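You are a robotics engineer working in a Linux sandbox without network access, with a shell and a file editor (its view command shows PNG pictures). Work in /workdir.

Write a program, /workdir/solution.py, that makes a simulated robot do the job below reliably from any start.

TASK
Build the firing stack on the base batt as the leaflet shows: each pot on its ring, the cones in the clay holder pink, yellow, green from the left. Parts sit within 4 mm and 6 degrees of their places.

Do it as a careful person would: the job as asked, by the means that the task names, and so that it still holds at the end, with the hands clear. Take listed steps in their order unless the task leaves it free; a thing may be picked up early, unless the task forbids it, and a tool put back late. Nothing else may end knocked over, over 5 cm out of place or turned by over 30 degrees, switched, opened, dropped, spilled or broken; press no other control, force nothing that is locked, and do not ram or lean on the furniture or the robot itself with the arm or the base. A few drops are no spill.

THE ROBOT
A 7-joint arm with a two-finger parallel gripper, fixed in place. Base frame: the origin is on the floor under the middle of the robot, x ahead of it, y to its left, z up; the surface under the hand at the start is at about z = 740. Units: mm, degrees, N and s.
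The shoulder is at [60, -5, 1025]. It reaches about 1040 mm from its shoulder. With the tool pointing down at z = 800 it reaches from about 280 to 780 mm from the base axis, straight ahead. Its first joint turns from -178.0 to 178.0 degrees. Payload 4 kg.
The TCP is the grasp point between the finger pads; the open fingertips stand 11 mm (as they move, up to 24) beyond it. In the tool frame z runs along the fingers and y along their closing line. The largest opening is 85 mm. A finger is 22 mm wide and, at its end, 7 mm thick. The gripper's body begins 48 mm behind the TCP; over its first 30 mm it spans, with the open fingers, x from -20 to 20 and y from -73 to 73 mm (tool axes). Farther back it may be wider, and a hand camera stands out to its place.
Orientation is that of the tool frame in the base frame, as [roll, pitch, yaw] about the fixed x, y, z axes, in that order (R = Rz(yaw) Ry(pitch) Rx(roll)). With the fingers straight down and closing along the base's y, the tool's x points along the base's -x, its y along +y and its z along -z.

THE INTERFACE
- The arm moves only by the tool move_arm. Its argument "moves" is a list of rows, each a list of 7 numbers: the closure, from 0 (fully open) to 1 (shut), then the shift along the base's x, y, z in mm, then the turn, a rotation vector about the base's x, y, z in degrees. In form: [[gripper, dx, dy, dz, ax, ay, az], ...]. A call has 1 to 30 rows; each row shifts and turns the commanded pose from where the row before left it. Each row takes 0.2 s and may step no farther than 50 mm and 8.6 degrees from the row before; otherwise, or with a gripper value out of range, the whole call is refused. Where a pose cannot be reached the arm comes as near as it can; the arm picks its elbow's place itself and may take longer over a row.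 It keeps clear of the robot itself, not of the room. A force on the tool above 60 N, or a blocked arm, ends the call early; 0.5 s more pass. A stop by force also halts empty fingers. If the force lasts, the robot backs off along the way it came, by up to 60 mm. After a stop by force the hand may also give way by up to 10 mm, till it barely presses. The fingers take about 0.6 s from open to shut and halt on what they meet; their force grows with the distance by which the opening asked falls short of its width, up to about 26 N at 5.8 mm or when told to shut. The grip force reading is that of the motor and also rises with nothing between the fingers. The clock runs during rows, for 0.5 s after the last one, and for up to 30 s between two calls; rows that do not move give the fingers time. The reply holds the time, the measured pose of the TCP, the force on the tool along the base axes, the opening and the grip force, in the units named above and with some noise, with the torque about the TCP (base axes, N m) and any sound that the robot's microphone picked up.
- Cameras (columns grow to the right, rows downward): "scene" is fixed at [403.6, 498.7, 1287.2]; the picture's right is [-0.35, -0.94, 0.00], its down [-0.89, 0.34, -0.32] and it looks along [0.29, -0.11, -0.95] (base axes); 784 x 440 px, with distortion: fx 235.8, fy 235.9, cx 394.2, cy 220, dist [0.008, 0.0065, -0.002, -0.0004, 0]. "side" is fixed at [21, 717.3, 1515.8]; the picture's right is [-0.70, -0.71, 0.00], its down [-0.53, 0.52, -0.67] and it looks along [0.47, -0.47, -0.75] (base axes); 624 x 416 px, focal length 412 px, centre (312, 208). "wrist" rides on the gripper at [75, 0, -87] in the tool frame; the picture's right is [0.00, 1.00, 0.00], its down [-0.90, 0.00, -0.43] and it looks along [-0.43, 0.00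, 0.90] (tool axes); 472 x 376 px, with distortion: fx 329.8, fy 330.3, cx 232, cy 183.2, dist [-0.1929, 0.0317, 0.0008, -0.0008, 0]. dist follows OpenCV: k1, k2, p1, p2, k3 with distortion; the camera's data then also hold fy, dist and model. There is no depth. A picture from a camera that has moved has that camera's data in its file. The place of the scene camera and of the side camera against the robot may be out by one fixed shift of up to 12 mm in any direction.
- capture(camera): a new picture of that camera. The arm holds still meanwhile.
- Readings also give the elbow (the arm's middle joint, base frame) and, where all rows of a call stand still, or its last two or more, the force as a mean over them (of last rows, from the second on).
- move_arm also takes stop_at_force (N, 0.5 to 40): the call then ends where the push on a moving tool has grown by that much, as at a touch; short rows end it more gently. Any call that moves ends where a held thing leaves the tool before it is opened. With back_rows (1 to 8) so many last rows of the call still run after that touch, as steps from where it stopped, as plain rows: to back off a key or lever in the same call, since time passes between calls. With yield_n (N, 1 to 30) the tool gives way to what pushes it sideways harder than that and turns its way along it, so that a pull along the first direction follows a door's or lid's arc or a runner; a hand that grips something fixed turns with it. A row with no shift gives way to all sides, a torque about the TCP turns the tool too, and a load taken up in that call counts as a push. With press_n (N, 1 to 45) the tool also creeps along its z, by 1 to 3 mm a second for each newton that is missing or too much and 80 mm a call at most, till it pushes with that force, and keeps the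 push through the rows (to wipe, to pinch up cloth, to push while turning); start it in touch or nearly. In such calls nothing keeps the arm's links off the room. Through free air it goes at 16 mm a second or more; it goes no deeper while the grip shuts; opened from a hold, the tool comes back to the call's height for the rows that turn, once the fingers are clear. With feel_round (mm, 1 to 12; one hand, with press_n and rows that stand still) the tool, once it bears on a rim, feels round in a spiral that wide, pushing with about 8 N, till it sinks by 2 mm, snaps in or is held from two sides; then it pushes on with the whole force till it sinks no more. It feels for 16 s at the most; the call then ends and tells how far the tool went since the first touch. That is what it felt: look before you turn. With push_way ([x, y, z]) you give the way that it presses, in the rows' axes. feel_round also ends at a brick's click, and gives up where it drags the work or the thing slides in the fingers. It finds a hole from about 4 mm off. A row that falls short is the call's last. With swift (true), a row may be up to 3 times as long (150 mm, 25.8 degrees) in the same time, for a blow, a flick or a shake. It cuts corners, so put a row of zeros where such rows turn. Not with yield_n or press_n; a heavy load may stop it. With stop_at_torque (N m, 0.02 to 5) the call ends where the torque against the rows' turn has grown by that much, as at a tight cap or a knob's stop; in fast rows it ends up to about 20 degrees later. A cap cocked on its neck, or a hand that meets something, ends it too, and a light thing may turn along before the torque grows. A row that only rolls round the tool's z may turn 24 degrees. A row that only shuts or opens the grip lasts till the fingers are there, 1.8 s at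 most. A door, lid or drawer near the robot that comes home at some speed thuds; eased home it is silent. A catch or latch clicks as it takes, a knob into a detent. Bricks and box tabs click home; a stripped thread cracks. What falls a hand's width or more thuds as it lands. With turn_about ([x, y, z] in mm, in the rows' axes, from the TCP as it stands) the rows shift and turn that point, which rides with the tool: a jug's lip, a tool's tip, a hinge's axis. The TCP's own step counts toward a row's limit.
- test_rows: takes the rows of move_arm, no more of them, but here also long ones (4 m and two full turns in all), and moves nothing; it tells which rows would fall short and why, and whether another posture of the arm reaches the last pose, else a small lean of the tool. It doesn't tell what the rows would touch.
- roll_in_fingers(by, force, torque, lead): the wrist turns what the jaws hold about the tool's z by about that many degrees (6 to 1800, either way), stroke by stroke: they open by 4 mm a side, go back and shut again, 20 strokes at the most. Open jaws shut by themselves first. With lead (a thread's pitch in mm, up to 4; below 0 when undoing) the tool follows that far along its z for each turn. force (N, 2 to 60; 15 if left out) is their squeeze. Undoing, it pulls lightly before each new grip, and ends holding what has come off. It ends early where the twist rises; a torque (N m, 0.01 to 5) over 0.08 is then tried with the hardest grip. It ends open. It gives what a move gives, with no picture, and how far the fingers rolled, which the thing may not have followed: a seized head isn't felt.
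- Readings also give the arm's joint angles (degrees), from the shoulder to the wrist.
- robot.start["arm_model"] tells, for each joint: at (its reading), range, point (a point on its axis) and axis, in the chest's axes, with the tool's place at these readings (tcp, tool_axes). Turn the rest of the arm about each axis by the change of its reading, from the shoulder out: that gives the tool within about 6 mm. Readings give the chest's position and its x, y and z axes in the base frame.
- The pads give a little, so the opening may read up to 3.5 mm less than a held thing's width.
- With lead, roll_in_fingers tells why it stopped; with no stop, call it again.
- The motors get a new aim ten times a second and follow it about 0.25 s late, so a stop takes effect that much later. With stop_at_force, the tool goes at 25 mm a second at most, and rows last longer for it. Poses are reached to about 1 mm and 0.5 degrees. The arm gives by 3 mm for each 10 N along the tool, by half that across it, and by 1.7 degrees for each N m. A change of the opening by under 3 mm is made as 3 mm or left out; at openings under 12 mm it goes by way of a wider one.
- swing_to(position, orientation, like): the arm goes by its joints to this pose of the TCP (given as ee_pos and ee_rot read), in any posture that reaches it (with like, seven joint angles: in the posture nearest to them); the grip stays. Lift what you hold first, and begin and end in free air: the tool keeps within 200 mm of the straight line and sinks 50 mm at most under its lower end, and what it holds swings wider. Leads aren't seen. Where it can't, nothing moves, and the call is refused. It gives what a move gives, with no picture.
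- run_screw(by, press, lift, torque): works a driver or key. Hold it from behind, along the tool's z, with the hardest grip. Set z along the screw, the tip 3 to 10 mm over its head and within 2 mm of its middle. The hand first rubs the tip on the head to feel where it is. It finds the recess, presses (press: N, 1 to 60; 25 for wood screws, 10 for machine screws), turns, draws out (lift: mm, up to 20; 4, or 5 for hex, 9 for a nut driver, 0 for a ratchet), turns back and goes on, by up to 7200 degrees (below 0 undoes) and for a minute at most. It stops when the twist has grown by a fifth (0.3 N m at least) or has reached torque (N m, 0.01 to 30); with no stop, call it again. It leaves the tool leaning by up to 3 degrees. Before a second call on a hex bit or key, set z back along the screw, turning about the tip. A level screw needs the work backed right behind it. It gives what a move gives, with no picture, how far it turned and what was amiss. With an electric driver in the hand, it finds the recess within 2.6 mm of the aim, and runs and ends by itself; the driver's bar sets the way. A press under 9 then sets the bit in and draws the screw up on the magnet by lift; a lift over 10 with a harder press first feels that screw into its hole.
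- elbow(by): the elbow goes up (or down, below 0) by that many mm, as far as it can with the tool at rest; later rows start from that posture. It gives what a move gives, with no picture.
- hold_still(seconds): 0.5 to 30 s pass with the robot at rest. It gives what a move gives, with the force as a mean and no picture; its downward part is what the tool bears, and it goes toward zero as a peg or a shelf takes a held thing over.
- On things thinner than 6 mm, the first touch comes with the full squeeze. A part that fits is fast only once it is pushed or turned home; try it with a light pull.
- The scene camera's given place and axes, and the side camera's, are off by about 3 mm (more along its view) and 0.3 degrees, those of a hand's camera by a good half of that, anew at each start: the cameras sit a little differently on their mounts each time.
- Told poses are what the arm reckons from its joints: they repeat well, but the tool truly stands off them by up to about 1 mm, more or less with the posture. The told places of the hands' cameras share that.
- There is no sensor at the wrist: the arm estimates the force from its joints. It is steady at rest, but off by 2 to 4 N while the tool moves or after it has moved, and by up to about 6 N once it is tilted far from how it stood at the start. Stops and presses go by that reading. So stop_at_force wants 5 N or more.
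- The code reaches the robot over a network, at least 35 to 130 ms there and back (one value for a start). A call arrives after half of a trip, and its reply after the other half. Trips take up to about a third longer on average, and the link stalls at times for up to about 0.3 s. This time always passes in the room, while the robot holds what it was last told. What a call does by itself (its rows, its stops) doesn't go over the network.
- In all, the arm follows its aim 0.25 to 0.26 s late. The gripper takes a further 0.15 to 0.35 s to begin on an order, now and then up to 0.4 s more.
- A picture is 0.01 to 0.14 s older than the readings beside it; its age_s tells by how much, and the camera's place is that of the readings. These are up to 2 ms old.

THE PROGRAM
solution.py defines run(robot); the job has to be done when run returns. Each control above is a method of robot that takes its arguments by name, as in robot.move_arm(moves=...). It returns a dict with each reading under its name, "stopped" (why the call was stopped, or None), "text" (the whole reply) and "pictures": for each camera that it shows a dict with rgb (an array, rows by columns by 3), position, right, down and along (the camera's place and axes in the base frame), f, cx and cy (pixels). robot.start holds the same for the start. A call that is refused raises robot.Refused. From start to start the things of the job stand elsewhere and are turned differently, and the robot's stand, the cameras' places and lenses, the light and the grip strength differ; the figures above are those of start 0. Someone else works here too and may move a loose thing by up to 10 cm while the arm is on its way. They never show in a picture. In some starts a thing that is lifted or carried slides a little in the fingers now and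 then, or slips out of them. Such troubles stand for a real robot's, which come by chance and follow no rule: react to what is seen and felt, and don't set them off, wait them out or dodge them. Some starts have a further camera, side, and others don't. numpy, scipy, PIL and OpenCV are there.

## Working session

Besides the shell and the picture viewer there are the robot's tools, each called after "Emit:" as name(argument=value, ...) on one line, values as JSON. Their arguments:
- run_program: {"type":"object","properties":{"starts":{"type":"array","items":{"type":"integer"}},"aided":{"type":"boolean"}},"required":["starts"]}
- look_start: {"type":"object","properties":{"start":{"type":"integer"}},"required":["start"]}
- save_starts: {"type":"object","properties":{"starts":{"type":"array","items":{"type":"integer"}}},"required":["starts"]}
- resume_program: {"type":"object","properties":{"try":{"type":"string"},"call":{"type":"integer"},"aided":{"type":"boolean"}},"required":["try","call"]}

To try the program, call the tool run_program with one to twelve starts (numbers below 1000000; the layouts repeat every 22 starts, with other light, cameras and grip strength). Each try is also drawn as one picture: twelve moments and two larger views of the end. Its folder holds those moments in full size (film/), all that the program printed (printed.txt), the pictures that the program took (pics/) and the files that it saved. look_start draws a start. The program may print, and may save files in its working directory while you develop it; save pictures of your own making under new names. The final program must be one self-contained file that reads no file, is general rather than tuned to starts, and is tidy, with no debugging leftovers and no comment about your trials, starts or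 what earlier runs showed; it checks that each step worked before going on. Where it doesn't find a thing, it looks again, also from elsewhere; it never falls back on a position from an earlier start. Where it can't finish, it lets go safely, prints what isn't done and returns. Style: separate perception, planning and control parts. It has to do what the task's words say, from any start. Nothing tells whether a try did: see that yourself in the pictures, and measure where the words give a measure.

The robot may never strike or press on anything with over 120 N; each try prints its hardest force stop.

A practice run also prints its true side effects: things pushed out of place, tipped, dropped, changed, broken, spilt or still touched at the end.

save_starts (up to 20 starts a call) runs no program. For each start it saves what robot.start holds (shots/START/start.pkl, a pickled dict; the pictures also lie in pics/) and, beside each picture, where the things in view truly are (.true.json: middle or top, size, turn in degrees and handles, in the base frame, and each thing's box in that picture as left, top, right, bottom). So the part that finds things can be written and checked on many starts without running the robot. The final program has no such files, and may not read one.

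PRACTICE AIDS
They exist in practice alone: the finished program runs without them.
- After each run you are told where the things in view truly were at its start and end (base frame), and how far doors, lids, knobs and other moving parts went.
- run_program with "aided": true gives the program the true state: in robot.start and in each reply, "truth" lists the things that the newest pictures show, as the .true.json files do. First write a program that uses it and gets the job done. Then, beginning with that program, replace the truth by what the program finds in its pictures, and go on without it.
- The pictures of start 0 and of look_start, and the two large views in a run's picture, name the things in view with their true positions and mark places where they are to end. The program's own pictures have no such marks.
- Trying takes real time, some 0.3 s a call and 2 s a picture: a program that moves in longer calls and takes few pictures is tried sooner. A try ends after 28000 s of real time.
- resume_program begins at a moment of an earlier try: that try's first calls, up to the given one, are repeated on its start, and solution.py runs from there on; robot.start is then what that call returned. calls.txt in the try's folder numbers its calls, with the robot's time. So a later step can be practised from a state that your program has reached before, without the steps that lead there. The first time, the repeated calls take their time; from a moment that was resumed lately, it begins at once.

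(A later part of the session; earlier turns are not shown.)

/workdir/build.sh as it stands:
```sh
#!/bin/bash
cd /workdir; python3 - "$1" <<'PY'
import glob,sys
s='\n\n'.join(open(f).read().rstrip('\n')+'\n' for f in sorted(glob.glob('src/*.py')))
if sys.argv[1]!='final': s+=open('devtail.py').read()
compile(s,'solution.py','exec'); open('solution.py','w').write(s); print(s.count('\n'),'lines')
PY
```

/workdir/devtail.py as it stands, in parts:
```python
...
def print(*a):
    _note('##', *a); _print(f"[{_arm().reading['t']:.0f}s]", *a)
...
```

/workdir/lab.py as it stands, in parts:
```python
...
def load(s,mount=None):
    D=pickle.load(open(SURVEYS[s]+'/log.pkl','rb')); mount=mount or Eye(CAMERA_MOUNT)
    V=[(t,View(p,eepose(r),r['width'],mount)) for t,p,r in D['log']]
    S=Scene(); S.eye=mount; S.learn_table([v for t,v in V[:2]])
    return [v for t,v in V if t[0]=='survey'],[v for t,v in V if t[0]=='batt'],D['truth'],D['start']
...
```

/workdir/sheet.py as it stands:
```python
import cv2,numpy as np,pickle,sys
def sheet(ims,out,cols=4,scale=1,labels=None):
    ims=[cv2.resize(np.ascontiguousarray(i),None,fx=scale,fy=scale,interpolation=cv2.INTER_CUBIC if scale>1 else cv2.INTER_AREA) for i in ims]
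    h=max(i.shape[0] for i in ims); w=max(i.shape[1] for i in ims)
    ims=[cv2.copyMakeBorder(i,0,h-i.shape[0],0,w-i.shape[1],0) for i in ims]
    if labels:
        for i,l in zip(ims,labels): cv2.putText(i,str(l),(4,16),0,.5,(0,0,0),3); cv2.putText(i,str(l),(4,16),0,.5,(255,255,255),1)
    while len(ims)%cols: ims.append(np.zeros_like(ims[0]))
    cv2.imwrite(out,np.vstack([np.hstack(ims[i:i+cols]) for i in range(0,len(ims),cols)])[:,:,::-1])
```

```bash
cd /workdir && cat src/e_planner.py src/f_arm.py
```

```text
# ======================================================================================
# Planning: grasps, routes and viewpoints
# ======================================================================================

APPROACH = 65.0       # how far before a grasp the hand stops to look
LIFT = 28.0           # how far a part goes straight up or down over its place
RELEASE_PLAY = 9.0    # by how much the fingers open to let go
LEANS = (0, 12, 22, 32, 42)
SIDE_LEANS = (45, 38, 52, 60, 75, 90)


def hand_points(opening):
    return np.vstack([*finger_links(round(opening)), HAND_BODY])


def backed(tool, distance):
    return shifted(tool, -distance * tool[:3, 2])


def grip_on(kind, height, yaw, lean):
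    """The tool in the part's frame, with the pads across its axis and their lowest corners at `height`."""
    bite = min(12.0, (kind.shape.height - height) / 2)
    level = height + bite * np.cos(np.radians(lean)) + 11 * abs(np.sin(np.radians(lean)))
    return backed(tool_pose((0, 0, level), yaw, lean), finger_reach(kind.grip_width) - bite)


def grips_on(part, table):
    """Grips on a part, each with a cost for its style, and all with the fingertips off the ground."""
    kind = part.kind
    if part.fallen:
        ground = part.surface[:, 2].min() + (0.6 if kind in CONES else 2.5)
        options = [(0.4 * rank + abs(lean - 45) / 30, tool_pose((0, 0, share * kind.shape.height), yaw, side * lean))
                   for rank, share in enumerate((0.55, 0.4, 0.7)) for lean in SIDE_LEANS
                   for yaw, side in ((90, 1), (270, -1))]
    else:
        ground = table + 1.5
        options = [(0.8 * rank + (lean / 25) ** 2, grip_on(kind, height, yaw, lean))
                   for rank, height in enumerate(kind.grip_heights) for lean in LEANS for yaw in kind.grip_yaws]
    pad = finger_links(round(kind.grip_width))[0]
    for style, grip in sorted(options, key=lambda option: option[0]):
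        tool = part.pose @ grip
        if tool[2, 2] < -0.4:
            yield style, backed(grip, max(ground - apply(tool, pad)[:, 2].min(), 0) / -tool[2, 2])


@dataclass
class Grasp:
    """The tool's pose in the part's frame, the opening on the way in, and where the part is set down."""
    grip: np.ndarray
    opening: float
    goal: np.ndarray
    cost: float
    stopover: bool = False


class Planner:
    def __init__(self, kinematics, scene):
        self.arm, self.scene = kinematics, scene
        self.failed = []  # poses of the tool that did not work out

    def clearance(self, points, ignored=(), horizon=30.0):
        """The least distance from these points to any part."""
        least, low, high = horizon, points.min(0), points.max(0)
        for part in self.scene.parts:
            shape = part.kind.shape
            if part in ignored or np.linalg.norm(part.middle - np.clip(part.middle, low, high)) > shape.bound + least:
                continue
            local = apply(inverse(part.pose), points)
            local = local[((local > shape.box[0] - least) & (local < shape.box[1] + least)).all(1)]
            if len(local):
                least = min(least, shape.gap(local).min())
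        return least

    def hand_cost(self, part, place, grip, opening, rise):
        """Zero where the hand easily comes, sees and goes; infinite where it cannot reach or would touch."""
        tool, shape = place @ grip, part.kind.shape
        strain = max(self.arm.strain(at) for at in (tool, shifted(tool, rise * UP), backed(tool, APPROACH)))
        hand = apply(tool, hand_points(opening))
        if strain == np.inf or hand[:, 2].min() < self.scene.table + 0.4:
            return np.inf
        way = np.vstack([hand - tool[:3, 2] * back for back in (0, 12, 30, APPROACH)])
        room = min(self.clearance(way, (part,)), 4 * (hand[:, 2].min() - self.scene.table) + 1.5)
        if room < 1.5 or shape.gap(apply(inverse(place), way)).min() < 0.8:
            return np.inf
        middle = apply(place, shape.middle)
        sights = np.vstack([np.linspace(apply(backed(tool, back), CAMERA_MOUNT[:3, 3]), middle, 30)[:-3]
                            for back in (0, APPROACH)])
        blind = self.clearance(sights, (part,), 5) < 2
        failures = sum(np.linalg.norm(tool[:3, 3] - other[:3, 3]) < 15
                       and np.linalg.norm(turn_of(tool @ inverse(other))) < 20 for other in self.failed)
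        return strain + (max(12 - room, 0) / 5) ** 2 + self.overhang(hand, middle, shape) + 3 * blind + 4 * failures

    def overhang(self, hand, middle, shape):
        """A cost for reaching out beyond a far part, where the leaflet leans."""
        outward = (middle - self.arm.shoulder) * (1, 1, 0)
        beyond = ((hand - middle) @ unit(outward) - 0.58 * (hand[:, 2] - self.scene.table)).max() - shape.radius
        return (max(beyond - 10, 0) / 15) ** 2 if np.linalg.norm(outward) > 600 else 0.0

    def grasp(self, part, goals):
        """The best grasp by which the part can be both taken and set down at one of the goals, or None."""
        kind, best, places = part.kind, Grasp(None, 0, None, np.inf), {}
        openings = [min(kind.grip_width + play, FULL_OPENING) for play in ((10,) if kind is SHELF else (22, 11))]
        for style, grip in grips_on(part, self.scene.table):
            if style >= best.cost:
                break
            pick, opening = min((self.hand_cost(part, part.pose, grip, opening, LIFT) + 0.7 * rank, opening)
                                for rank, opening in enumerate(openings))
            spin = self.arm.polar(part.pose @ grip)[3]
            for goal in goals if style + pick < best.cost else ():
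                key = tuple((goal @ grip).round(2).flat)
                if key not in places:
                    places[key] = (self.hand_cost(part, goal, grip, kind.grip_width + RELEASE_PLAY, 2 * LIFT),
                                   self.arm.polar(goal @ grip)[3])
                place, final_spin = places[key]
                cost = style + pick + place + abs(spin - final_spin) / 400 + abs(spin - 180) / 600
                if cost < best.cost:
                    best = Grasp(grip, opening, goal, cost)
        return best if best.cost < np.inf else None

    def free_spots(self, part):
        """A few places on the bare table, well apart, where a part can be set aside; nearest first."""
        spots = [np.append(spot, self.scene.table) for spot in self.scene.bare_spots
                 if 420 < np.linalg.norm(spot - self.arm.shoulder[:2]) < 700]
        chosen = []
        for spot in sorted(spots, key=lambda spot: np.linalg.norm(spot - part.middle)):
            apart = all(np.linalg.norm(spot - other) > 70 for other in chosen)
            if apart and self.clearance(np.linspace(spot, spot + 30 * UP, 5), (part,), 60) >= 60:
                chosen.append(spot)
        return chosen[:5]

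    def stopover(self, part, attitude, onward):
        """The best grasp that sets the part aside in this attitude, so that it can go on to `onward(spot)`."""
        options = []
        for spot in self.free_spots(part):
            rests = [upright(*spot, yaw) @ attitude for yaw in range(0, 360, 15)]
            alike = not part.kind.period and tilt_of(attitude) < 1
            following = [self.grasp(Part(part.kind, rest), onward(spot)) for rest in rests[:1 if alike else None]]
            costs = np.resize([grasp.cost if grasp else np.inf for grasp in following], len(rests))
            grasp = self.grasp(part, [rest for rest, cost in zip(rests, costs) if cost < costs.min() + 1.5])
            if grasp:
                options.append(replace(grasp, cost=grasp.cost + costs.min(), stopover=True))
                if options[-1].cost < 12:
                    break
        return min(options, key=lambda option: option.cost, default=None)

    def next_move(self, part, goal):
        """The grasp that brings a part to its goal; failing that, one that stands it up or turns it aside."""
        goals = part.kind.twins(goal)
        grasp = None if part.fallen else self.grasp(part, goals)
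        if not grasp and part.kind is not SHELF:
            grasp = self.stopover(part, np.eye(4), lambda spot: goals)
        if not grasp and part.fallen:
            grasp = self.stopover(part, part.kind.on_side, lambda spot: [upright(*spot, yaw) for yaw in range(0, 360, 30)])
        return grasp

    def route(self, start, end, spin, opening, load=None):
        """Legs that lead up, round the shoulder and down, over all that stands in between."""
        body = hand_points(opening)[::3]
        if load:
            body = np.vstack([body, apply(inverse(start), load.surface[::2])])

        def room(poses):
            clouds = [apply(tool, body) for tool in poses]
            return min(min(self.clearance(cloud, (load,), 22), cloud[:, 2].min() - self.scene.table) for cloud in clouds)

        needed, best = min(room([start, end]), 21) - 1, (-np.inf, None)
        needed_across = needed if np.linalg.norm(start[:2, 3] - end[:2, 3]) < 25 else 20
        swing = self.arm.swing(start, end, spin)
        for height in np.arange(min(start[2, 3], end[2, 3]), self.scene.table + 380, 20):
            raised = [self.arm.drawn_in(shifted(tool, max(height - tool[2, 3], 0) * UP)) for tool in swing]
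            legs = [[self.arm.drawn_in(between(start, raised[0], k)) for k in (0.25, 0.5, 0.75, 1)], raised[1:],
                    [self.arm.drawn_in(between(raised[-1], end, k)) for k in (0.25, 0.5, 0.75)] + [end]]
            slack = min(room(legs[0] + legs[2]) - needed, room(legs[1]) - needed_across)
            best = max(best, (slack, legs), key=lambda entry: entry[0])
            if slack >= 0:
                break
        return best[1] or [[start], swing[1:]]

    def viewpoint(self, target, distance, spin, tilt=0.0):
        """A pose from which the camera has the target in the free part of its picture."""
        azimuth = self.arm.polar(tool_pose(target, 0))[0]
        sight = CAMERA_MOUNT[:3, 3] + distance * unit(np.array([-0.3, 0, 1]))
        options = []
        for lean in (0, 10, 20, 30, 40, 50, -10, -20):
            tool = self.arm.from_polar(azimuth, 0, 0, spin, 0, -lean) @ pose(turn=(0, -tilt, 0))
            tool[:3, 3] = target - tool[:3, :3] @ sight
            while self.clearance(apply(tool, hand_points(FULL_OPENING))) < 25:
                tool = shifted(tool, 10 * UP)
            options.append((self.arm.strain(tool) + abs(lean) / 40, tool))
        return self.arm.drawn_in(min(options, key=lambda option: option[0])[1])
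# ======================================================================================
# Control: moving the arm
# ======================================================================================

def paced(path, step, turn):
    """Poses along a path, one for each row, that start and end gently."""
    legs = [max(np.linalg.norm(b[:3, 3] - a[:3, 3]) / step, np.linalg.norm(turn_of(b @ inverse(a))) / turn, 1e-6)
            for a, b in zip(path, path[1:])]
    marks = np.concatenate([[0], np.cumsum(legs)])
    if marks[-1] < 1e-3:
        return []
    count = int(np.ceil(marks[-1] + min(marks[-1], 1.5)))
    speeds = np.minimum(np.minimum(np.arange(count), np.arange(count)[::-1]) + 1, 2.5) / 2.5
    while marks[-1] > speeds.sum():
        speeds = np.insert(speeds, len(speeds) // 2, 1.0)
    places = np.interp(np.cumsum(speeds) / speeds.sum() * marks[-1], marks, np.arange(len(path)))
    legs = np.minimum(places.astype(int), len(path) - 2)
    return [between(path[leg], path[leg + 1], place - leg) for leg, place in zip(legs, places)]


class Arm:
    """Turns poses into rows, and keeps track of the commanded pose that rows start from."""

    def __init__(self, robot):
        self.robot = robot
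        self.reading = robot.start
        self.aim = self.tool
        self.opening = FULL_OPENING

    @property
    def tool(self):
        turn = Rotation.from_euler("xyz", self.reading["ee_rot"], degrees=True)
        return pose(self.reading["ee_pos"], turn.as_rotvec(degrees=True))

    @property
    def width(self):
        return self.reading["width"]

    @property
    def lost_hold(self):
        return self.width < 4 or "left the tool" in (self.reading["stopped"] or "")

    @property
    def spin(self):
        return self.reading["joint angles"][6] + 180

    def send(self, poses, **options):
        """Runs one row for each pose. Returns whether the arm got through them."""
        for first in range(0, len(poses), 30):
            rows, closure = [], float(np.clip(1 - self.opening / FULL_OPENING, 0, 1))
            for target in poses[first:first + 30]:
                step = [*(target[:3, 3] - self.aim[:3, 3]), *turn_of(target @ inverse(self.aim))]
                rows.append([closure] + [round(float(value), 3) for value in step])
                self.aim = target
            self.reading = self.robot.move_arm(moves=rows, **options)
            if self.reading["stopped"] or "out of reach" in self.reading["text"]:
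                self.aim = self.tool
                return False
        self.aim = between(self.aim, self.tool, 0.3)
        return True

    def follow(self, *legs, step=45.0, **options):
        """Goes along each leg, a list of poses, slowing at its end."""
        poses = [self.aim]
        for leg in legs:
            poses += paced([poses[-1], *leg], step, 8.2)
        return self.send(poses[1:] + poses[-1:], **options)

    def set_opening(self, opening):
        self.opening = opening
        self.send([self.aim])

    def picture(self):
        self.reading = self.robot.capture(camera="wrist")
        return self.reading["pictures"]["wrist"]
```

```bash
cd /workdir && cat src/g_builder.py devtail.py
```

```text
# ======================================================================================
# Control: looking round
# ======================================================================================

SWEEP_RADII, SWEEP_HEIGHT, SWEEP_STEP = (540.0, 600.0, 470.0), 350.0, 22.0


class Setback(Exception):
    """A try at a step failed; the step may be tried again."""


class Scout:
    """Moves the hand about, and keeps the scene up to date with its camera."""

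    def __init__(self, robot):
        self.arm = Arm(robot)
        self.kinematics = Kinematics(robot.start)
        self.scene = Scene()
        self.planner = Planner(self.kinematics, self.scene)
        self.sweep_radii = itertools.cycle(SWEEP_RADII)
        self.middle = None

    def travel(self, tool, opening, load=None):
        """Goes to a pose over whatever stands in between. Returns whether the arm got there."""
        arm = self.arm
        for _ in range(2):
            legs = self.planner.route(arm.aim, tool, arm.spin, max(opening, arm.width), load)
            if opening > max(arm.opening, arm.width) + 3:
                arm.follow(legs.pop(0))
            arm.opening = opening
            if arm.follow(*legs):
                return True
            if arm.reading["stopped"]:
                break
        return False

    def look(self):
        return View(self.arm.picture(), self.arm.tool, self.arm.width, self.scene.eye)

    def look_at(self, target, distance, spins, tilt=0.0):
        """Views of a place from several sides."""
        views = []
        for spin in sorted(spins, reverse=self.arm.spin > 180):
            self.travel(self.planner.viewpoint(target, distance, spin, tilt), FULL_OPENING)
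            views.append(self.look())
        return views

    def sweep(self):
        """Views of the whole table: the hand swings along it, there and back, looking ahead."""
        from_polar, table, radius = self.kinematics.from_polar, self.scene.table, next(self.sweep_radii)
        azimuth = home = self.kinematics.polar(self.arm.tool if self.middle is None else tool_pose(self.middle, 0))[0]
        way, views = (1 if self.arm.spin < 180 else -1), []
        for turns in range(3):
            while turns < 2 or (home - azimuth) * way > SWEEP_STEP / 2:
                self.travel(from_polar(azimuth, radius, table + SWEEP_HEIGHT, 180 - 90 * way), FULL_OPENING)
                views.append(self.look())
                if self.middle is None:
                    self.scene.learn_table(views)
                ahead = np.array([from_polar(azimuth + way * angle, far, table, 0)[:3, 3]
                                  for angle in (14, 18, 22, 26) for far in range(400, 800, 25)])
                following = azimuth + way * SWEEP_STEP
                if views[-1].table_share(ahead) < 0.25 or abs(following - home) > 135 or abs(following) > 160:
                    break
                azimuth = following
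            way = -way
        return views

    def find_batt(self):
        """Returns the batt and the views of the table in which it was found."""
        scene = self.scene
        for _ in SWEEP_RADII:
            views = self.sweep()
            scene.discover([SHELF, SHELF, BATT], scene.colour_map(views, np.mean([v.tool[:3, 3] for v in views], 0)))
            scene.parts = [part for part in scene.parts if part.kind is BATT]
            for batt in scene.parts:
                close = self.look_at(batt.middle, 240, (85, 180, 275))
                if scene.track(batt, close, RESTING, 5) > GONE:
                    calibrate(batt, close + best_views(views, batt), scene.eye)
                    return batt, views + close
            scene.parts = []
        raise Setback("the batt was not found")

    def survey(self):
        """Finds the batt, on which the camera is calibrated, and all other parts. Returns the batt."""
        scene = self.scene
        batt, views = self.find_batt()
        scene.table, self.middle = batt.pose[2, 3], batt.middle
        colours = scene.colour_map(views, self.middle)
        scene.bare_spots = colours.bare_spots(45)
        scene.discover(scene.lacking(), colours)
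        if scene.lacking():
            scene.discover(scene.lacking(), scene.colour_map(self.sweep(), self.middle))
        return batt

    def verify(self, part, guess):
        """Takes a close look at a pose that a lost part may have. Returns whether it is there."""
        scene, part.pose = self.scene, guess
        scene.parts.append(part)
        views = self.look_at(part.middle, 190 + part.kind.shape.bound, (120, 240))
        support = scene.track(part, views, RESTING, 6, range(-10, 11, 5))
        level, askew = part.pose, scene.track(part, views, ASKEW)
        if askew < support + 0.08:
            part.pose = level
        if max(support, askew) > CONFIRMED and scene.has_colour(part, views):
            return True
        scene.parts.remove(part)
        return False

    def find_again(self, part, goal=None):
        """Looks for a part round where it was last known, then over the whole table. Returns whether it was found."""
        scene, last = self.scene, part.pose
        if part in scene.parts:
            scene.parts.remove(part)
        if goal is not None and agrees(part.kind, last, goal, 10, 20, height=50) and self.verify(part, goal):
            return True
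        spot = np.append(last[:2, 3], scene.table)
        for survey in (lambda: scene.colour_map(self.look_at(spot, 370, (110, 180, 250)), spot, 280),
                       lambda: scene.colour_map(self.sweep(), self.middle)):
            if any(self.verify(part, guess) for guess in scene.search(part.kind, survey())[:2]):
                return True
        part.pose = last
        return False


# ======================================================================================
# Control: handling one part
# ======================================================================================

TOUCH = 6.0  # N
NUDGES = [(0, 0), (0, 0), (0.9, 0), (-0.9, 0), (0, 0.9), (0, -0.9)]


class Handler:
    """Takes parts and sets them down, and knows what the fingers hold."""

    def __init__(self, scout):
        self.scout, self.arm, self.scene, self.planner = scout, scout.arm, scout.scene, scout.planner
        self.load, self.grip, self.taken_from = None, None, None

    def approach(self, part, goal, neighbours):
        """Brings the open hand before the part, where it has just been seen. Returns the grasp."""
        scout, scene = self.scout, self.scene
        for _ in range(5):
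            if part not in scene.parts and not scout.find_again(part, goal):
                raise Setback(f"the {part.kind.name} was not found")
            grasp, expected = self.planner.next_move(part, goal), part.pose
            if grasp is None:
                scene.parts.remove(part)
                raise Setback(f"no grasp suits the {part.kind.name}")
            if not scout.travel(backed(expected @ grasp.grip, APPROACH), grasp.opening):
                self.planner.failed.append(expected @ grasp.grip)
                continue
            view = scout.look()
            turns = range(-50, 61, 10) if part.kind in CONES and not part.fallen else (-3, 0, 3)
            if scene.track(part, [view], RESTING, 7, turns) < CONFIRMED or not scene.has_colour(part, [view]):
                self.planner.failed.append(expected @ grasp.grip)
                scene.parts.remove(part)
                continue
            gone = [other for other in neighbours if other in scene.parts and scene.is_gone(other, view)]
            for other in gone:
                scout.find_again(other)
            if not gone and agrees(part.kind, part.pose, expected, 4, 6):
                return grasp
        raise Setback(f"the {part.kind.name} does not stay in place")

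    def take(self, part, grasp):
        """Reaches for the part, looks whether it is still there, grips it and lifts it."""
        arm, scene, expected = self.arm, self.scene, part.pose
        tool = expected @ grasp.grip
        if not arm.follow([backed(tool, APPROACH - 15)], [tool], step=8, stop_at_force=TOUCH + 2):
            self.planner.failed.append(tool)
            if np.linalg.norm(arm.tool[:3, 3] - tool[:3, 3]) > 2:
                self.let_go(grasp.opening)
                raise Setback(f"the hand met something on its way to the {part.kind.name}")
        view = self.scout.look()
        in_view = traces_of(part, [view], scene.parts)
        if in_view and scene.track(part, [view], RESTING, 4) < GONE or not agrees(part.kind, part.pose, expected, 4, 12):
            self.let_go(grasp.opening)
            raise Setback(f"the {part.kind.name} has moved")
        arm.set_opening(0)
        if abs(arm.width - part.kind.grip_width + 1) > (8 if part.fallen else 4.5):
            self.planner.failed.append(tool)
            self.let_go(grasp.opening)
            raise Setback(f"the fingers missed the {part.kind.name}")
        scene.track(part, [self.scout.look()], GRIPPED, 3)
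        self.load, self.grip, self.taken_from = part, inverse(part.pose) @ arm.tool, part.pose
        arm.follow([shifted(arm.aim, LIFT * UP)], step=14)
        self.check_load()

    def check_load(self):
        """Moves the load's model along with the hand, and notices if the fingers are empty."""
        part = self.load
        part.pose = self.arm.tool @ inverse(self.grip)
        if self.arm.lost_hold:
            self.scene.parts.remove(part)
            self.let_go(0)
            raise Setback(f"the {part.kind.name} slipped out of the fingers")

    def let_go(self, opening):
        arm, self.load = self.arm, None
        arm.set_opening(opening)
        arm.follow([backed(arm.aim, APPROACH)], step=20)

    def carry(self, place, height):
        """Brings the load this high over a place."""
        arrived = self.scout.travel(shifted(place, height * UP) @ self.grip, 0, self.load)
        self.check_load()
        if not arrived:
            self.planner.failed.append(place @ self.grip)
            raise Setback(f"the arm did not get the {self.load.kind.name} to its place")

    def sight(self):
        """Measures how the load sits in the fingers. Returns the view."""
        self.check_load()
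        view, load = self.scout.look(), self.load
        support, held = self.scene.track(load, [view], IN_HAND), load.pose
        if support < 0.5:
            slid = self.scene.track(load, [view], SLID, 14, range(-24, 25, 6), view.tool[:3, [2, 0]].T)
            if slid < support + 0.08:
                load.pose = held
        self.grip = inverse(load.pose) @ view.tool
        return view

    def tool_over(self, place, height):
        """The tool's pose that holds the load this high over a place."""
        return shifted(self.load.kind.nearest_twin(place, self.load.pose), height * UP) @ self.grip

    def seat(self, locate, entry):
        """Lowers the load on the place that `locate` finds in a view. Returns whether it went home."""
        arm, place = self.arm, locate(self.sight())
        for nudge in NUDGES:
            for _ in range(3):
                arm.follow([self.tool_over(place, entry + 4)], step=10)
                place = locate(self.sight())
                if np.linalg.norm((self.tool_over(place, entry + 4) - arm.tool)[:3, 3]) < 1.5:
                    break
            over, under = (shifted(self.tool_over(place, height), (*nudge, 0)) for height in (entry + 2, -6))
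            arm.follow([over], [under], step=2, stop_at_force=TOUCH)
            place = locate(self.sight())
            if agrees(self.load.kind, self.load.pose, place, 2.2, 4, height=max(entry / 2, 3)):
                return True
            arm.follow([shifted(arm.aim, 5 * UP)])
        return False

    def release(self):
        """Lets go of the load and backs off. Returns a view of it."""
        self.let_go(self.arm.width + RELEASE_PLAY)
        return self.scout.look()

    def set_aside(self, place):
        """Sets the load down where nothing has to fit."""
        arm, part = self.arm, self.load
        self.carry(place, LIFT)
        self.sight()
        arm.follow([self.tool_over(place, 16)], step=10)
        arm.follow([self.tool_over(place, -12)], step=2, stop_at_force=TOUCH)
        self.check_load()
        self.scene.track(part, [self.release()], SET_DOWN, 4)

    def put_back(self):
        """Frees the hand: the load goes back where it came from, or else down where it is."""
        try:
            if self.load:
                self.set_aside(self.taken_from)
        except Setback:
            if self.load:
                drop = self.load.surface[:, 2].min() - self.scene.table + 10
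                self.arm.follow([shifted(self.arm.aim, -drop * UP)], step=4, stop_at_force=TOUCH)
                self.scene.parts.remove(self.load)
                self.release()


# ======================================================================================
# Control: building the stack
# ======================================================================================

TRIES_PER_STEP = 7


class Builder:
    """Works through the leaflet's steps, and goes back to any part that does not sit right."""

    def __init__(self, robot):
        self.scout = Scout(robot)
        self.handler, self.scene = Handler(self.scout), self.scout.scene
        self.parts = {}   # the part that each step uses, by the step's name
        self.done = set()

    @property
    def open_steps(self):
        return [step for step in STEPS if step.name not in self.done]

    @property
    def stack(self):
        return [self.parts["batt"]] + [self.parts[step.name] for step in STEPS if step.name in self.done]

    def part_for(self, step):
        if step.name not in self.parts:
            spare = [part for part in self.scene.parts if part.kind is step.kind and part not in self.parts.values()]
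            self.parts[step.name] = spare[0] if spare else Part(step.kind, self.parts["batt"].pose)
        return self.parts[step.name]

    def place_of(self, step):
        """Where a step's part belongs: between its place on the batt and that on its own base."""
        batt, base = self.parts["batt"].pose, self.parts[step.base]
        on_batt = batt @ pose(step.on_batt)
        on_base = base.kind.nearest_twin(base.pose, batt) @ pose(step.place)
        return between(on_batt, on_base, step.follow)

    def locate(self, step, view):
        """The step's place, after the stack has been measured in this view."""
        if not self.scene.track_together(self.stack, [view]):
            raise Setback("the stack is not where it was")
        base = self.parts[step.base]
        if base.kind is not BATT and self.scene.plain_views(base, [view]) or step.follow == 1:
            self.scene.track(base, [view], SETTLED, 2)
        return self.place_of(step)

    def sits_right(self, step, views):
        part = self.parts[step.name]
        seen = self.scene.track(part, views, SET_DOWN, 3) > CONFIRMED
        return seen and agrees(step.kind, part.pose, self.place_of(step), 2.6, 4.5, height=3.5)

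    def build(self, step):
        """Brings a step's part to its place, by way of the bare table where one grasp cannot do it."""
        handler, part = self.handler, self.part_for(step)
        for _ in range(4):
            neighbours = [other for other in self.scene.parts if other is not part and other not in self.stack]
            grasp = handler.approach(part, self.place_of(step), neighbours)
            handler.take(part, grasp)
            if not grasp.stopover:
                break
            handler.set_aside(grasp.goal)
        else:
            raise Setback(f"the {part.kind.name} does not come to lie within reach")
        handler.carry(grasp.goal, step.entry + LIFT)
        if not handler.seat(functools.partial(self.locate, step), step.entry):
            self.scout.planner.failed.append(grasp.goal @ grasp.grip)
            raise Setback(f"the {step.name} does not go home")
        view = handler.release()
        self.locate(step, view)
        if not self.sits_right(step, [view]):
            raise Setback(f"the {step.name} does not sit right")
        self.done.add(step.name)

    def find_stack(self):
        """Finds the batt anew, and moves the models of all that stands on it along."""
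        batt, *carried = self.stack
        before = batt.pose
        self.scene.parts = [part for part in self.scene.parts if part not in carried]
        if not self.scout.find_again(batt):
            self.scene.parts.append(batt)
        for part in carried:
            part.pose = batt.pose @ inverse(before) @ part.pose
        self.scene.parts += carried

    def inspect(self):
        """Measures the stack from both sides, and reopens the steps of uncovered parts that are amiss."""
        for _ in range(2):
            heights = [part.middle[2] for part in self.stack]
            middle = np.append(self.parts["batt"].middle[:2], (min(heights) + max(heights)) / 2)
            views = self.scout.look_at(middle, 290, (105, 255), tilt=20)
            if self.scene.track_together(self.stack, views):
                break
            self.find_stack()
        for part in self.stack:
            self.scene.track(part, views, SETTLED)
        finished = [step for step in STEPS if step.name in self.done]
        for step in reversed(finished):
            if step.kind is SHELF and step is not finished[-1]:
                break
            plain = self.scene.plain_views(self.parts[step.name], views)
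            if plain and not self.sits_right(step, plain):
                self.done.remove(step.name)
            if step.kind is SHELF:
                break

    def run(self):
        self.parts["batt"] = self.scout.survey()
        tries = collections.Counter()
        while self.open_steps:
            step = self.open_steps[0]
            tries[step] += 1
            if tries[step] > TRIES_PER_STEP:
                return
            try:
                self.build(step)
                if SHELF in [following.kind for following in [step] + self.open_steps[:1]]:
                    self.inspect()
            except Setback as setback:
                print(f"{step.name}: {setback}")
                self.handler.put_back()
                self.inspect()


def run(robot):
    builder = Builder(robot)
    try:
        builder.run()
    except Setback as setback:
        print(setback)
    missing = ", ".join(step.name for step in builder.open_steps)
    print(f"Not done: {missing}." if missing else "The stack is built.")


# ---------------- development logging (not part of the final program)
import pickle as _pk, sys as _sys, traceback as _tb, time as _time
_LOG = dict(views=[], tracks=[], moves=[], notes=[]); _B = []
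_print = print
def _arm(): return _B[0].scout.arm
def _note(*a):
    _LOG['notes'].append(f"{_arm().reading['t']:6.1f} v{len(_LOG['views'])-1:<3d} " + ' '.join(map(str, a)))
def print(*a):
    _note('##', *a); _print(f"[{_arm().reading['t']:.0f}s]", *a)
def _f(a, n=1): return '(' + ' '.join(f'{x:.{n}f}' for x in np.ravel(a)) + ')'
_vi = View.__init__
def _vinit(self, picture, tool, opening, eye):
    _vi(self, picture, tool, opening, eye); self.index = len(_LOG['views'])
    _LOG['views'].append(dict(picture=picture, tool=tool, opening=opening, eye=(eye.mount, eye.zoom, eye.table_warmth), truth=_arm().reading.get('truth'), by=_sys._getframe(2).f_code.co_name,
                              parts=[(p.kind.name, p.pose) for p in _B[0].scene.parts], t=_arm().reading['t']))
View.__init__ = _vinit
_tr = Scene.track
def _track(self, part, views, spreads, *a, **k):
    p0 = part.pose; s = _tr(self, part, views, spreads, *a, **k); D = part.pose @ inverse(p0); by = _sys._getframe(1).f_code.co_name
    _LOG['tracks'].append(dict(view=views[0].index, kind=part.kind.name, before=p0, after=part.pose, support=s, by=by, spreads=spreads))
    if by not in ('inspect', 'is_gone') or by == 'is_gone' and s < CONFIRMED:
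        _note('  track', by, part.kind.name, 'ok' if s > CONFIRMED else 'LOST', f's{s:.2f} d', _f(part.pose[:3, 3] - p0[:3, 3]), _f(turn_of(D)))
    return s
Scene.track = _track
_rf = refine
def refine(group, *a, **k):
    s = _rf(group, *a, **k); _LOG['last'] = s; return s
_tt = Scene.track_together
def _ttrack(self, group, views):
    p0 = group[0].pose; _LOG['last'] = -1; ok = _tt(self, group, views); p = group[0].pose
    _note('  stack', 'ok' if ok else 'LOST', f"s{_LOG['last']:.2f} d", _f(p[:3, 3] - p0[:3, 3]), _f(turn_of(p @ inverse(p0)))); return ok
Scene.track_together = _ttrack
_sd = Arm.send
def _send(self, poses, **o):
    ok = _sd(self, poses, **o); r = self.reading
    _LOG['moves'].append(dict(target=poses[-1], tool=self.tool, ok=ok, reading={k: v for k, v in r.items() if k not in ('pictures', 'truth')}, options=o, n=len(poses)))
    heard = [l for l in r['text'].split('\n') if 'sound' in l or 'heard' in l]
    if not ok or heard: _note('  move', 'ok' if ok else 'STOP', str(r['stopped'])[:48], 'left', _f(poses[-1][:3, 3] - self.tool[:3, 3]), 'F', _f(r['ft_force']), 'w', r['width'], heard or '', *(('q', _f(r['joint angles'], 0)) if not r['stopped'] else ()))
    return ok
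Arm.send = _send
def _wrap(cls, name, show):
    f = getattr(cls, name)
    def g(self, *a, **k):
        t = _time.process_time(); r = f(self, *a, **k); _note(name, show(self, r, *a), f'[{_time.process_time() - t:.0f}s cpu]' if _time.process_time() - t > 6 else ''); return r
    setattr(cls, name, g)
def _err(b, step):
    p = b.parts[step.name].pose; e = inverse(step.kind.nearest_twin(b.place_of(step), p)) @ p; return step.name + ' ' + _f(e[:3, 3]) + _f(turn_of(e))
_wrap(Scout, 'survey', lambda b, r: f"{len(b.scene.parts)} table {b.scene.table:.1f} zoom {b.scene.eye.zoom:.4f} lacking {[k.name for k in b.scene.lacking()]} spots {len(b.scene.bare_spots)}")
_wrap(Handler, 'take', lambda b, r, part, g: f"{part.kind.name} w {b.arm.width} cost {g.cost:.1f} lean {180 - tilt_of(g.grip):.0f} polar {_f(b.scout.kinematics.polar(b.arm.tool)[:4], 0)} q {_f(b.arm.reading['joint angles'], 0)}" + ' STOPOVER' * g.stopover)
_wrap(Handler, 'seat', lambda b, r, *a: f"{r}")
_wrap(Handler, 'set_aside', lambda b, r, p: f"{_f(p[:3, 3], 0)} tilt {tilt_of(p):.0f}")
_wrap(Builder, 'sits_right', lambda b, r, step, v: f"{r} {_err(b, step)}")
_wrap(Builder, 'inspect', lambda b, r: f"open {len(b.open_steps)}")
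_wrap(Scout, 'find_again', lambda b, r, part, *a: f"{r} {part.kind.name} {_f(part.pose[:3, 3])} tilt {tilt_of(part.pose):.0f}")
_wrap(Scene, 'search', lambda b, r, kind, c: f"{kind.name} {[(_f(p[:3, 3], 0), round(tilt_of(p))) for p in r[:3]]}")
_wrap(Planner, 'stopover', lambda b, r, part, att, on: f"{part.kind.name} {r and (round(r.cost, 1), _f(r.goal[:3, 3], 0))}")
_bi = Builder.__init__
def _binit(self, robot): _bi(self, robot); _B[:] = [self]
Builder.__init__ = _binit
_run = run
def run(robot):
    try:
        _run(robot)
    except Exception:
        _print(_tb.format_exc()[-900:]); _note(_tb.format_exc()); raise
    finally:
        _LOG['start'] = {k: v for k, v in robot.start.items() if k != 'pictures'}; _LOG['placed'] = {n: p.pose for n, p in _B[0].parts.items()}; _LOG['spots'] = _B[0].scene.bare_spots
        _pk.dump(_LOG, open('log.pkl', 'wb')); open('notes.txt', 'w').write('\n'.join(_LOG['notes']) + '\n')
```

```bash
cd /workdir && ./build.sh && wc -l solution.py && cat ev.py && cat lab.py | head -80 && ls runs | tail -20 && nproc
```

```text
1689 lines
1689 solution.py
from lab import *
NAMES={'tall kiln prop':[(*p,63) for p in PEGS],'short kiln prop':[(*p,135) for p in PEGS],'slotted shelf':[(0,0,98),(0,0,156)],'cone holder':[(*HOLDER_PLACE,23)],'salt jar':[(*RINGS[0],37)],'salt jar lid':[(*RINGS[0],64)],'bud vase':[(*RINGS[1],49)],'firing cone':[(x,y+HOLDER_PLACE[1],50) for x,y in SOCKETS]}
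def errors(truth):
    b=[t for t in truth if t['name']=='base batt'][0]; B=upright(*b['centre'][:2],740,b['yaw']); out={}
    for t in truth:
        if t['name'] in NAMES:
            c=np.array(t['centre'],float)
            if t['name']=='firing cone': c=c-2.75*heading(t['yaw']+90)
            p=apply(inverse(B),c); E=p-np.array(NAMES[t['name']]); i=np.linalg.norm(E,axis=1).argmin()
            yaw=wrap(t['yaw']-b['yaw'],120 if 'cone'==t['name'][-4:] else 360) if t['name'] in('slotted shelf','cone holder','firing cone') else 0
            out[t['name'].split()[0][:5]+t['name'].split()[-1][:4]+str(i)]=np.array([*E[i],yaw,t['tilt']])
    return out
if __name__=='__main__':
    A={}
    for d in sorted(sum([glob.glob(f'runs/{a}*') for a in sys.argv[1:] if a!='-m'],[])):
        L=runlog(d[5:]); tr=[v['truth'] for v in L['views'] if v['truth']]
        if not tr: continue
        e=errors(tr[-1]); w=sorted(e,key=lambda k:-np.linalg.norm(e[k][:3]))[:3]
        print(d[5:],len(e),' '.join(f'{k}{np.round(e[k][:3],1)}' for k in w),'yaw',max(abs(v[3]) for v in e.values()),'tilt',max(v[4] for v in e.values()))
        for k in e:
            if np.linalg.norm(e[k][:3])<6: A.setdefault(k,[]).append(e[k])
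    if '-m' in sys.argv:
        for k in sorted(A): print(k,np.mean(A[k],0)[:4],np.std(A[k],0)[:2])
import glob,pickle,time,sys
from sheet import sheet
for f in sorted(glob.glob('/workdir/src/*.py')): exec(compile(open(f).read(),f,'exec'))
np.set_printoptions(suppress=True,precision=2,linewidth=200)
SURVEYS={int(d.split('start')[1]):d for d in glob.glob('/workdir/runs/007_*')+glob.glob('/workdir/runs/009_*')}
def eepose(r): return pose(r['ee_pos'],Rotation.from_euler('xyz',r['ee_rot'],degrees=True).as_rotvec(degrees=True))
def load(s,mount=None):
    D=pickle.load(open(SURVEYS[s]+'/log.pkl','rb')); mount=mount or Eye(CAMERA_MOUNT)
    V=[(t,View(p,eepose(r),r['width'],mount)) for t,p,r in D['log']]
    S=Scene(); S.eye=mount; S.learn_table([v for t,v in V[:2]])
    return [v for t,v in V if t[0]=='survey'],[v for t,v in V if t[0]=='batt'],D['truth'],D['start']
def u8(v): return np.clip(v.rgb,0,255).astype(np.uint8)
from scipy.spatial import cKDTree
def kinds(): return {k.name:k for k in LOOSE_THINGS+[BATT]}
def runlog(d):
    L=pickle.load(open(f'/workdir/runs/{d}/log.pkl','rb')); return L
def getview(L,i):
    e=L['views'][i]; v=View(e['picture'],e['tool'],e['opening'],Eye(*e['eye'])); v.index=i; return v
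def parts_of(lst): K=kinds(); return [Part(K[n],p) for n,p in lst]
def overlay(v,parts,others=(),scale=3,crop=None,margin=15,dots=True):
    trs=[Trace(v,p,[o for o in others if o is not p]) for p in parts]; trs=[t.match(2) for t in trs if len(t)>0]
    if crop is None and trs:
        px=np.vstack([t.pixels for t in trs]); lo=np.maximum(px.min(0)-margin,0).astype(int); hi=np.minimum(px.max(0)+margin,PICTURE_SIZE).astype(int)
    elif crop is None or crop=='all': lo,hi=np.zeros(2,int),np.array(PICTURE_SIZE)
    else: lo,hi=np.array(crop[:2]),np.array(crop[2:])
    im=cv2.resize(u8(v)[lo[1]:hi[1],lo[0]:hi[0]],None,fx=scale,fy=scale,interpolation=cv2.INTER_CUBIC)
    for t in trs if dots else []:
        for p,w,q in zip(t.pixels,t.weights,t.targets):
            c=((p-lo+.5)*scale-.5)*16; cv2.circle(im,(int(c[0]),int(c[1])),int(max(12,scale*7)),(0,255,0) if w>.3 and np.linalg.norm(p-q)<.8 else (255,0,255),-1,cv2.LINE_AA,4)
    return im
def shapefit(make,items,P,reaches=(4,3,2,2,1.5),pose_sig=None):
    """make(dict)->Shape; items: list of (view,group,pose,others); each group gets x,y(,z) offsets"""
    groups=sorted({g for v,g,T,o in items}); P=dict(P)
    for g in groups:
        for a,s in zip('xyz',pose_sig or (3,3,.4)): P[f'_{a}{g}']=(0,s)
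    names=list(P); x0=np.array([P[k][0] for k in names],float); sig=np.array([P[k][1] for k in names],float); x=x0.copy()
    def place(x):
        d=dict(zip(names,x)); sh=make(d); return sh,[shifted(T,[d['_'+a+str(g)] for a in 'xyz']) for v,g,T,o in items]
    key=lambda S:np.c_[S[:,:3],S[:,3:6]*5,S[:,6:12]*2]
    def alls(sh,eye): return np.vstack([sh.fixed]+[l.limbs(eye) for l in sh.solids])
    for reach in reaches:
        sh,Ts=place(x); K=Kind('x',sh,(0,0),(0,0)); trs=[]
        for (v,g,T0,o),T in zip(items,Ts):
            t=Trace(v,Part(K,T),o)
            if len(t)<8: trs.append(None); continue
            t.match(reach); A=alls(sh,apply(inverse(T),v.camera[:3,3])); t.S=A[cKDTree(A[:,:3]).query(t.points)[1]]; trs.append(t)
        def res(x):
            sh,Ts=place(x); out=[]
            for t,T in zip(trs,Ts):
                if t is None: continue
                A=alls(sh,apply(inverse(T),t.view.camera[:3,3])); j=cKDTree(key(A)).query(key(t.S))[1]; p=A[j,:3]; p=p+A[j,3:6]*((t.S[:,:3]-p)*A[j,3:6]).sum(1)[:,None]
                out.append(((t.view.project(apply(T,p))-t.targets)*t.normals).sum(1))
            return np.concatenate(out)
        r0=res(x); J=np.stack([(res(x+np.eye(len(x))[i]*.03)-r0)/.03 for i in range(len(x))],1); w0=np.concatenate([t.weights for t in trs if t]); d=np.zeros(len(x))
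        for it in range(6):
            r=r0+J@d; c=reach*(1 if it==0 else .4); w=w0/(1+(r/c)**2)**2; A=J.T@(J*w[:,None])+np.diag(1/sig**2); d=-np.linalg.solve(A,J.T@(w*r0)+(x-x0)/sig**2)
        x=x+d
    r=r0+J@d; sd=np.sqrt(np.diag(np.linalg.inv(A)))
    print('rms',round(np.sqrt((w*r*r).sum()/w.sum()),3),'sup',round(np.mean(w0*np.exp(-r*r)),2),' '.join(f'{k}={a:.2f}({b:.2f})' for k,a,b in zip(names,x,sd) if k[0]!='_' or k[1]=='z'))
    return place(x)
009_start10
009_start11
009_start14
009_start16
009_start19
009_start3
009_start5
009_start8
010_start0
010_start1
011_start0
011_start3
012_start10
012_start11
012_start2
012_start3
012_start4
012_start5
012_start6
012_start7
2
```

Emit:
run_program(starts=[0,8], aided=true)

```text
start 0: the program crashed; ended at 3 s after 2 calls; force stops 0; side effects: none; picture: runs/013_start0/film.png
truly, at the start (base frame, mm): base batt middle [454.0, 137.0, 752.0], turned -179.0 degrees; tall kiln prop middle [385.0, 250.0, 787.0], turned 96.0 degrees; tall kiln prop middle [399.0, 419.0, 787.0], turned 133.0 degrees; tall kiln prop middle [331.0, 327.0, 787.0], turned 175.0 degrees; short kiln prop middle [683.0, 128.0, 773.0], turned -43.0 degrees; short kiln prop middle [369.0, -25.0, 773.0], turned -177.0 degrees; short kiln prop middle [297.0, -84.0, 773.0], turned -41.0 degrees; slotted shelf middle [534.0, 516.0, 762.0], turned -86.0 degrees; slotted shelf middle [565.0, -55.0, 762.0], turned -90.0 degrees; cone holder middle [598.0, 121.0, 747.0], turned -87.0 degrees; firing cone middle [654.0, 77.0, 769.0], turned -97.0 degrees; firing cone middle [565.0, 361.0, 769.0], turned -67.0 degrees; firing cone middle [706.0, 244.0, 769.0], turned 117.0 degrees; salt jar middle [451.0, 286.0, 761.0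], turned -160.0 degrees; salt jar lid middle [326.0, 456.0, 753.0], turned -148.0 degrees; bud vase middle [406.0, -101.0, 773.0], turned 12.0 degrees
truly, at the end (base frame, mm): base batt middle [454.0, 137.0, 752.0], turned -179.0 degrees; tall kiln prop middle [385.0, 250.0, 787.0], turned 96.0 degrees; tall kiln prop middle [399.0, 419.0, 787.0], turned 133.0 degrees; tall kiln prop middle [331.0, 327.0, 787.0], turned 175.0 degrees; short kiln prop middle [683.0, 128.0, 773.0], turned -43.0 degrees; short kiln prop middle [369.0, -25.0, 773.0], turned -177.0 degrees; short kiln prop middle [297.0, -84.0, 773.0], turned -41.0 degrees; slotted shelf middle [534.0, 516.0, 762.0], turned -86.0 degrees; slotted shelf middle [565.0, -55.0, 762.0], turned -90.0 degrees; cone holder middle [598.0, 121.0, 747.0], turned -87.0 degrees; firing cone middle [654.0, 77.0, 769.0], turned -97.0 degrees; firing cone middle [565.0, 361.0, 769.0], turned -67.0 degrees; firing cone middle [706.0, 244.0, 769.0], turned 117.0 degrees; salt jar middle [451.0, 286.0, 761.0], turned -160.0 degrees; salt jar lid middle [326.0, 456.0, 753.0], turned -148.0 degrees; bud vase middle [406.0, -101.0, 773.0], turned 12.0 degrees
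  ~~~~~~~~~~~~~~^^
  File "solution.py", line 1288, in find_batt
    views = self.sweep()
  File "solution.py", line 1272, in sweep
    views.append(self.look())
                 ~~~~~~~~~^^
  File "solution.py", line 1254, in look
    return View(self.arm.picture(), self.arm.tool, self.arm.width, self.scene.eye)
                                    ^^^^^^^^^^^^^
  File "solution.py", line 1171, in tool
    turn = Rotation.from_euler("xyz", self.reading["ee_rot"], degrees=True)
                                      ~~~~~~~~~~~~^^^^^^^^^^
KeyError: 'ee_rot'

Traceback (most recent call last):
  File "solution.py", line 1684, in run
    _run(robot)
    ~~~~^^^^^^^
  File "solution.py", line 1615, in run
    builder.run()
    ~~~~~~~~~~~^^
  File "solution.py", line 1595, in run
    self.parts["batt"] = self.scout.survey()
                         ~~~~~~~~~~~~~~~~~^^
  File "solution.py", line 1665, in g
    t = _time.process_time(); r = f(self, *a, **k); _note(name, show(self, r, *a), f'[{_time.process_time() - t:.0f}s cpu]' if _time.process_time() - t > 6 else ''); return r
                                  ~^^^^^^^^^^^^^^^
  File "solution.py", line 1302, in survey
    batt, views = self.find_batt()
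                  ~~~~~~~~~~~~~~^^
  File "solution.py", line 1288, in find_batt
    views = self.sweep()
  File "solution.py", line 1272, in sweep
    views.append(self.look())
                 ~~~~~~~~~^^
  File "solution.py", line 1254, in look
    return View(self.arm.picture(), self.arm.tool, self.arm.width, self.scene.eye)
                                    ^^^^^^^^^^^^^
  File "solution.py", line 1171, in tool
    turn = Rotation.from_euler("xyz", self.reading["ee_rot"], degrees=True)
                                      ~~~~~~~~~~~~^^^^^^^^^^
KeyError: 'ee_rot'

During handling of the above exception, another exception occurred:

Traceback (most recent call last):
  File "solution.py", line 1686, in run
    _print(_tb.format_exc()[-900:]); _note(_tb.format_exc()); raise
                                     ~~~~~^^^^^^^^^^^^^^^^^^
  File "solution.py", line 1628, in _note
    _LOG['notes'].append(f"{_arm().reading['t']:6.1f} v{len(_LOG['views'])-1:<3d} " + ' '.join(map(str, a)))
                            ~~~~~~~~~~~~~~^^^^^
KeyError: 't'

start 8: the program crashed; ended at 2 s after 2 calls; force stops 0; side effects: none; picture: runs/013_start8/film.png
truly, at the start (base frame, mm): base batt middle [479.0, -242.0, 752.0], turned -138.0 degrees; tall kiln prop middle [814.0, 105.0, 787.0], turned -153.0 degrees; tall kiln prop middle [426.0, -86.0, 787.0], turned -92.0 degrees; tall kiln prop middle [554.0, 14.0, 787.0], turned 51.0 degrees; short kiln prop middle [391.0, -138.0, 773.0], turned 83.0 degrees; short kiln prop middle [368.0, -329.0, 773.0], turned 134.0 degrees; short kiln prop middle [332.0, -190.0, 773.0], turned -47.0 degrees; slotted shelf middle [774.0, -86.0, 762.0], turned -134.0 degrees; slotted shelf middle [413.0, -511.0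, 762.0], turned -124.0 degrees; cone holder middle [584.0, -411.0, 747.0], turned 64.0 degrees; firing cone middle [525.0, -357.0, 769.0], turned -26.0 degrees; firing cone middle [715.0, -218.0, 769.0], turned -112.0 degrees; firing cone middle [801.0, -218.0, 769.0], turned -43.0 degrees; salt jar middle [684.0, 66.0, 761.0], turned -174.0 degrees; salt jar lid middle [489.0, -33.0, 753.0], turned 30.0 degrees; bud vase middle [197.0, -430.0, 773.0], turned 84.0 degrees
truly, at the end (base frame, mm): base batt middle [479.0, -242.0, 752.0], turned -138.0 degrees; tall kiln prop middle [814.0, 105.0, 787.0], turned -153.0 degrees; tall kiln prop middle [426.0, -86.0, 787.0], turned -92.0 degrees; tall kiln prop middle [554.0, 14.0, 787.0], turned 51.0 degrees; short kiln prop middle [391.0, -138.0, 773.0], turned 83.0 degrees; short kiln prop middle [368.0, -329.0, 773.0], turned 134.0 degrees; short kiln prop middle [332.0, -190.0, 773.0], turned -47.0 degrees; slotted shelf middle [774.0, -86.0, 762.0], turned -134.0 degrees; slotted shelf middle [413.0, -511.0, 762.0], turned -124.0 degrees; cone holder middle [584.0, -411.0, 747.0], turned 64.0 degrees; firing cone middle [525.0, -357.0, 769.0], turned -26.0 degrees; firing cone middle [715.0, -218.0, 769.0], turned -112.0 degrees; firing cone middle [801.0, -218.0, 769.0], turned -43.0 degrees; salt jar middle [684.0, 66.0, 761.0], turned -174.0 degrees; salt jar lid middle [489.0, -33.0, 753.0], turned 30.0 degrees; bud vase middle [197.0, -430.0, 773.0], turned 84.0 degrees
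  ~~~~~~~~~~~~~~^^
  File "solution.py", line 1288, in find_batt
    views = self.sweep()
  File "solution.py", line 1272, in sweep
    views.append(self.look())
                 ~~~~~~~~~^^
  File "solution.py", line 1254, in look
    return View(self.arm.picture(), self.arm.tool, self.arm.width, self.scene.eye)
                                    ^^^^^^^^^^^^^
  File "solution.py", line 1171, in tool
    turn = Rotation.from_euler("xyz", self.reading["ee_rot"], degrees=True)
                                      ~~~~~~~~~~~~^^^^^^^^^^
KeyError: 'ee_rot'

Traceback (most recent call last):
  File "solution.py", line 1684, in run
    _run(robot)
    ~~~~^^^^^^^
  File "solution.py", line 1615, in run
    builder.run()
    ~~~~~~~~~~~^^
  File "solution.py", line 1595, in run
    self.parts["batt"] = self.scout.survey()
                         ~~~~~~~~~~~~~~~~~^^
  File "solution.py", line 1665, in g
    t = _time.process_time(); r = f(self, *a, **k); _note(name, show(self, r, *a), f'[{_time.process_time() - t:.0f}s cpu]' if _time.process_time() - t > 6 else ''); return r
                                  ~^^^^^^^^^^^^^^^
  File "solution.py", line 1302, in survey
    batt, views = self.find_batt()
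                  ~~~~~~~~~~~~~~^^
  File "solution.py", line 1288, in find_batt
    views = self.sweep()
  File "solution.py", line 1272, in sweep
    views.append(self.look())
                 ~~~~~~~~~^^
  File "solution.py", line 1254, in look
    return View(self.arm.picture(), self.arm.tool, self.arm.width, self.scene.eye)
                                    ^^^^^^^^^^^^^
  File "solution.py", line 1171, in tool
    turn = Rotation.from_euler("xyz", self.reading["ee_rot"], degrees=True)
                                      ~~~~~~~~~~~~^^^^^^^^^^
KeyError: 'ee_rot'

During handling of the above exception, another exception occurred:

Traceback (most recent call last):
  File "solution.py", line 1686, in run
    _print(_tb.format_exc()[-900:]); _note(_tb.format_exc()); raise
                                     ~~~~~^^^^^^^^^^^^^^^^^^
  File "solution.py", line 1628, in _note
    _LOG['notes'].append(f"{_arm().reading['t']:6.1f} v{len(_LOG['views'])-1:<3d} " + ' '.join(map(str, a)))
                            ~~~~~~~~~~~~~~^^^^^
KeyError: 't'
```

```bash
cd /workdir && cat runs/013_start0/calls.txt | cut -c1-300 | tail -5; grep -n "capture" -B3 -A6 src_v1/*.py; grep -n "def look" -A5 src_v1/g_builder.py; python3 - <<'E'
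import pickle
L=pickle.load(open('runs/012_start2/log.pkl','rb'))
print({k:(v if k!='rgb' else v.shape) for k,v in L['views'][20]['picture'].items()})
print(L['moves'][20]['reading'])
E
```

```text
1 3.0 s move_arm
2 3.1 s capture
src_v1/f_arm.py-67-        self.send([self.aim])
src_v1/f_arm.py-68-
src_v1/f_arm.py-69-    def picture(self):
src_v1/f_arm.py:70:        return self.robot.capture(camera="wrist")["pictures"]["wrist"]
32:    def look(self):
33-        if self.load:
34-            self.load.pose = self.arm.tool @ inverse(self.grip)
35-        return View(self.arm.picture(), self.arm.tool, self.arm.width, self.scene.eye)
36-
37:    def look_at(self, target, distance, spins):
38-        """Views of a place from several sides."""
39-        self.arm.opening = FULL_OPENING
40-        views = []
41-        for spin in sorted(spins, reverse=self.arm.spin > 180):
42-            self.travel(self.planner.viewpoint(target, distance, spin))
{'position': array([ 519.3, -275.6,  901.5]), 'right': array([-0.6154,  0.7882,  0.0024]), 'down': array([ 0.783 ,  0.6117, -0.1127]), 'along': array([-0.0904, -0.0675, -0.9936]), 'f': 329.8, 'cx': 232.0, 'cy': 183.2, 'fy': 330.3, 'dist': array([-0.1929,  0.0317,  0.0008, -0.0008,  0.    ]), 'model': 'radial', 'age_s': 0.024, 'rgb': (376, 472, 3)}
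{'stopped': None, 'text': "t: 72.2\nee_pos: [605.6, -429.1, 987.2]\nee_rot: [162.7, -9.8, 21.2]\nft_force: [-0.4, -0.2, 1.9]\ntorque: [-0.2, 0.02, -0.04]\nwidth: 85.2\ngripper_force: 0.0\njoint angles: [-55.4, 47.9, -42.3, 58.1, 37.5, 65.1, 38.0]\nelbow: [230.0, -257.9, 1310.1]\njoints allow a turn about the tool's z of: [250.0, -150.0]\nchest position: [0.0, 0.0, 1024.9]\nchest axes: [[1.0, 0.0, 0.0], [0.0, 1.0, 0.0], [0.0, 0.0, 1.0]]", 't': 72.2, 'ee_pos': [605.6, -429.1, 987.2], 'ee_rot': [162.7, -9.8, 21.2], 'ft_force': [-0.4, -0.2, 1.9], 'torque': [-0.2, 0.02, -0.04], 'width': 85.2, 'gripper_force': 0.0, 'joint angles': [-55.4, 47.9, -42.3, 58.1, 37.5, 65.1, 38.0], 'elbow': [230.0, -257.9, 1310.1], "joints allow a turn about the tool's z of": [250.0, -150.0], 'chest position': [0.0, 0.0, 1024.9], 'chest axes': [[1.0, 0.0, 0.0], [0.0, 1.0, 0.0], [0.0, 0.0, 1.0]]}
```

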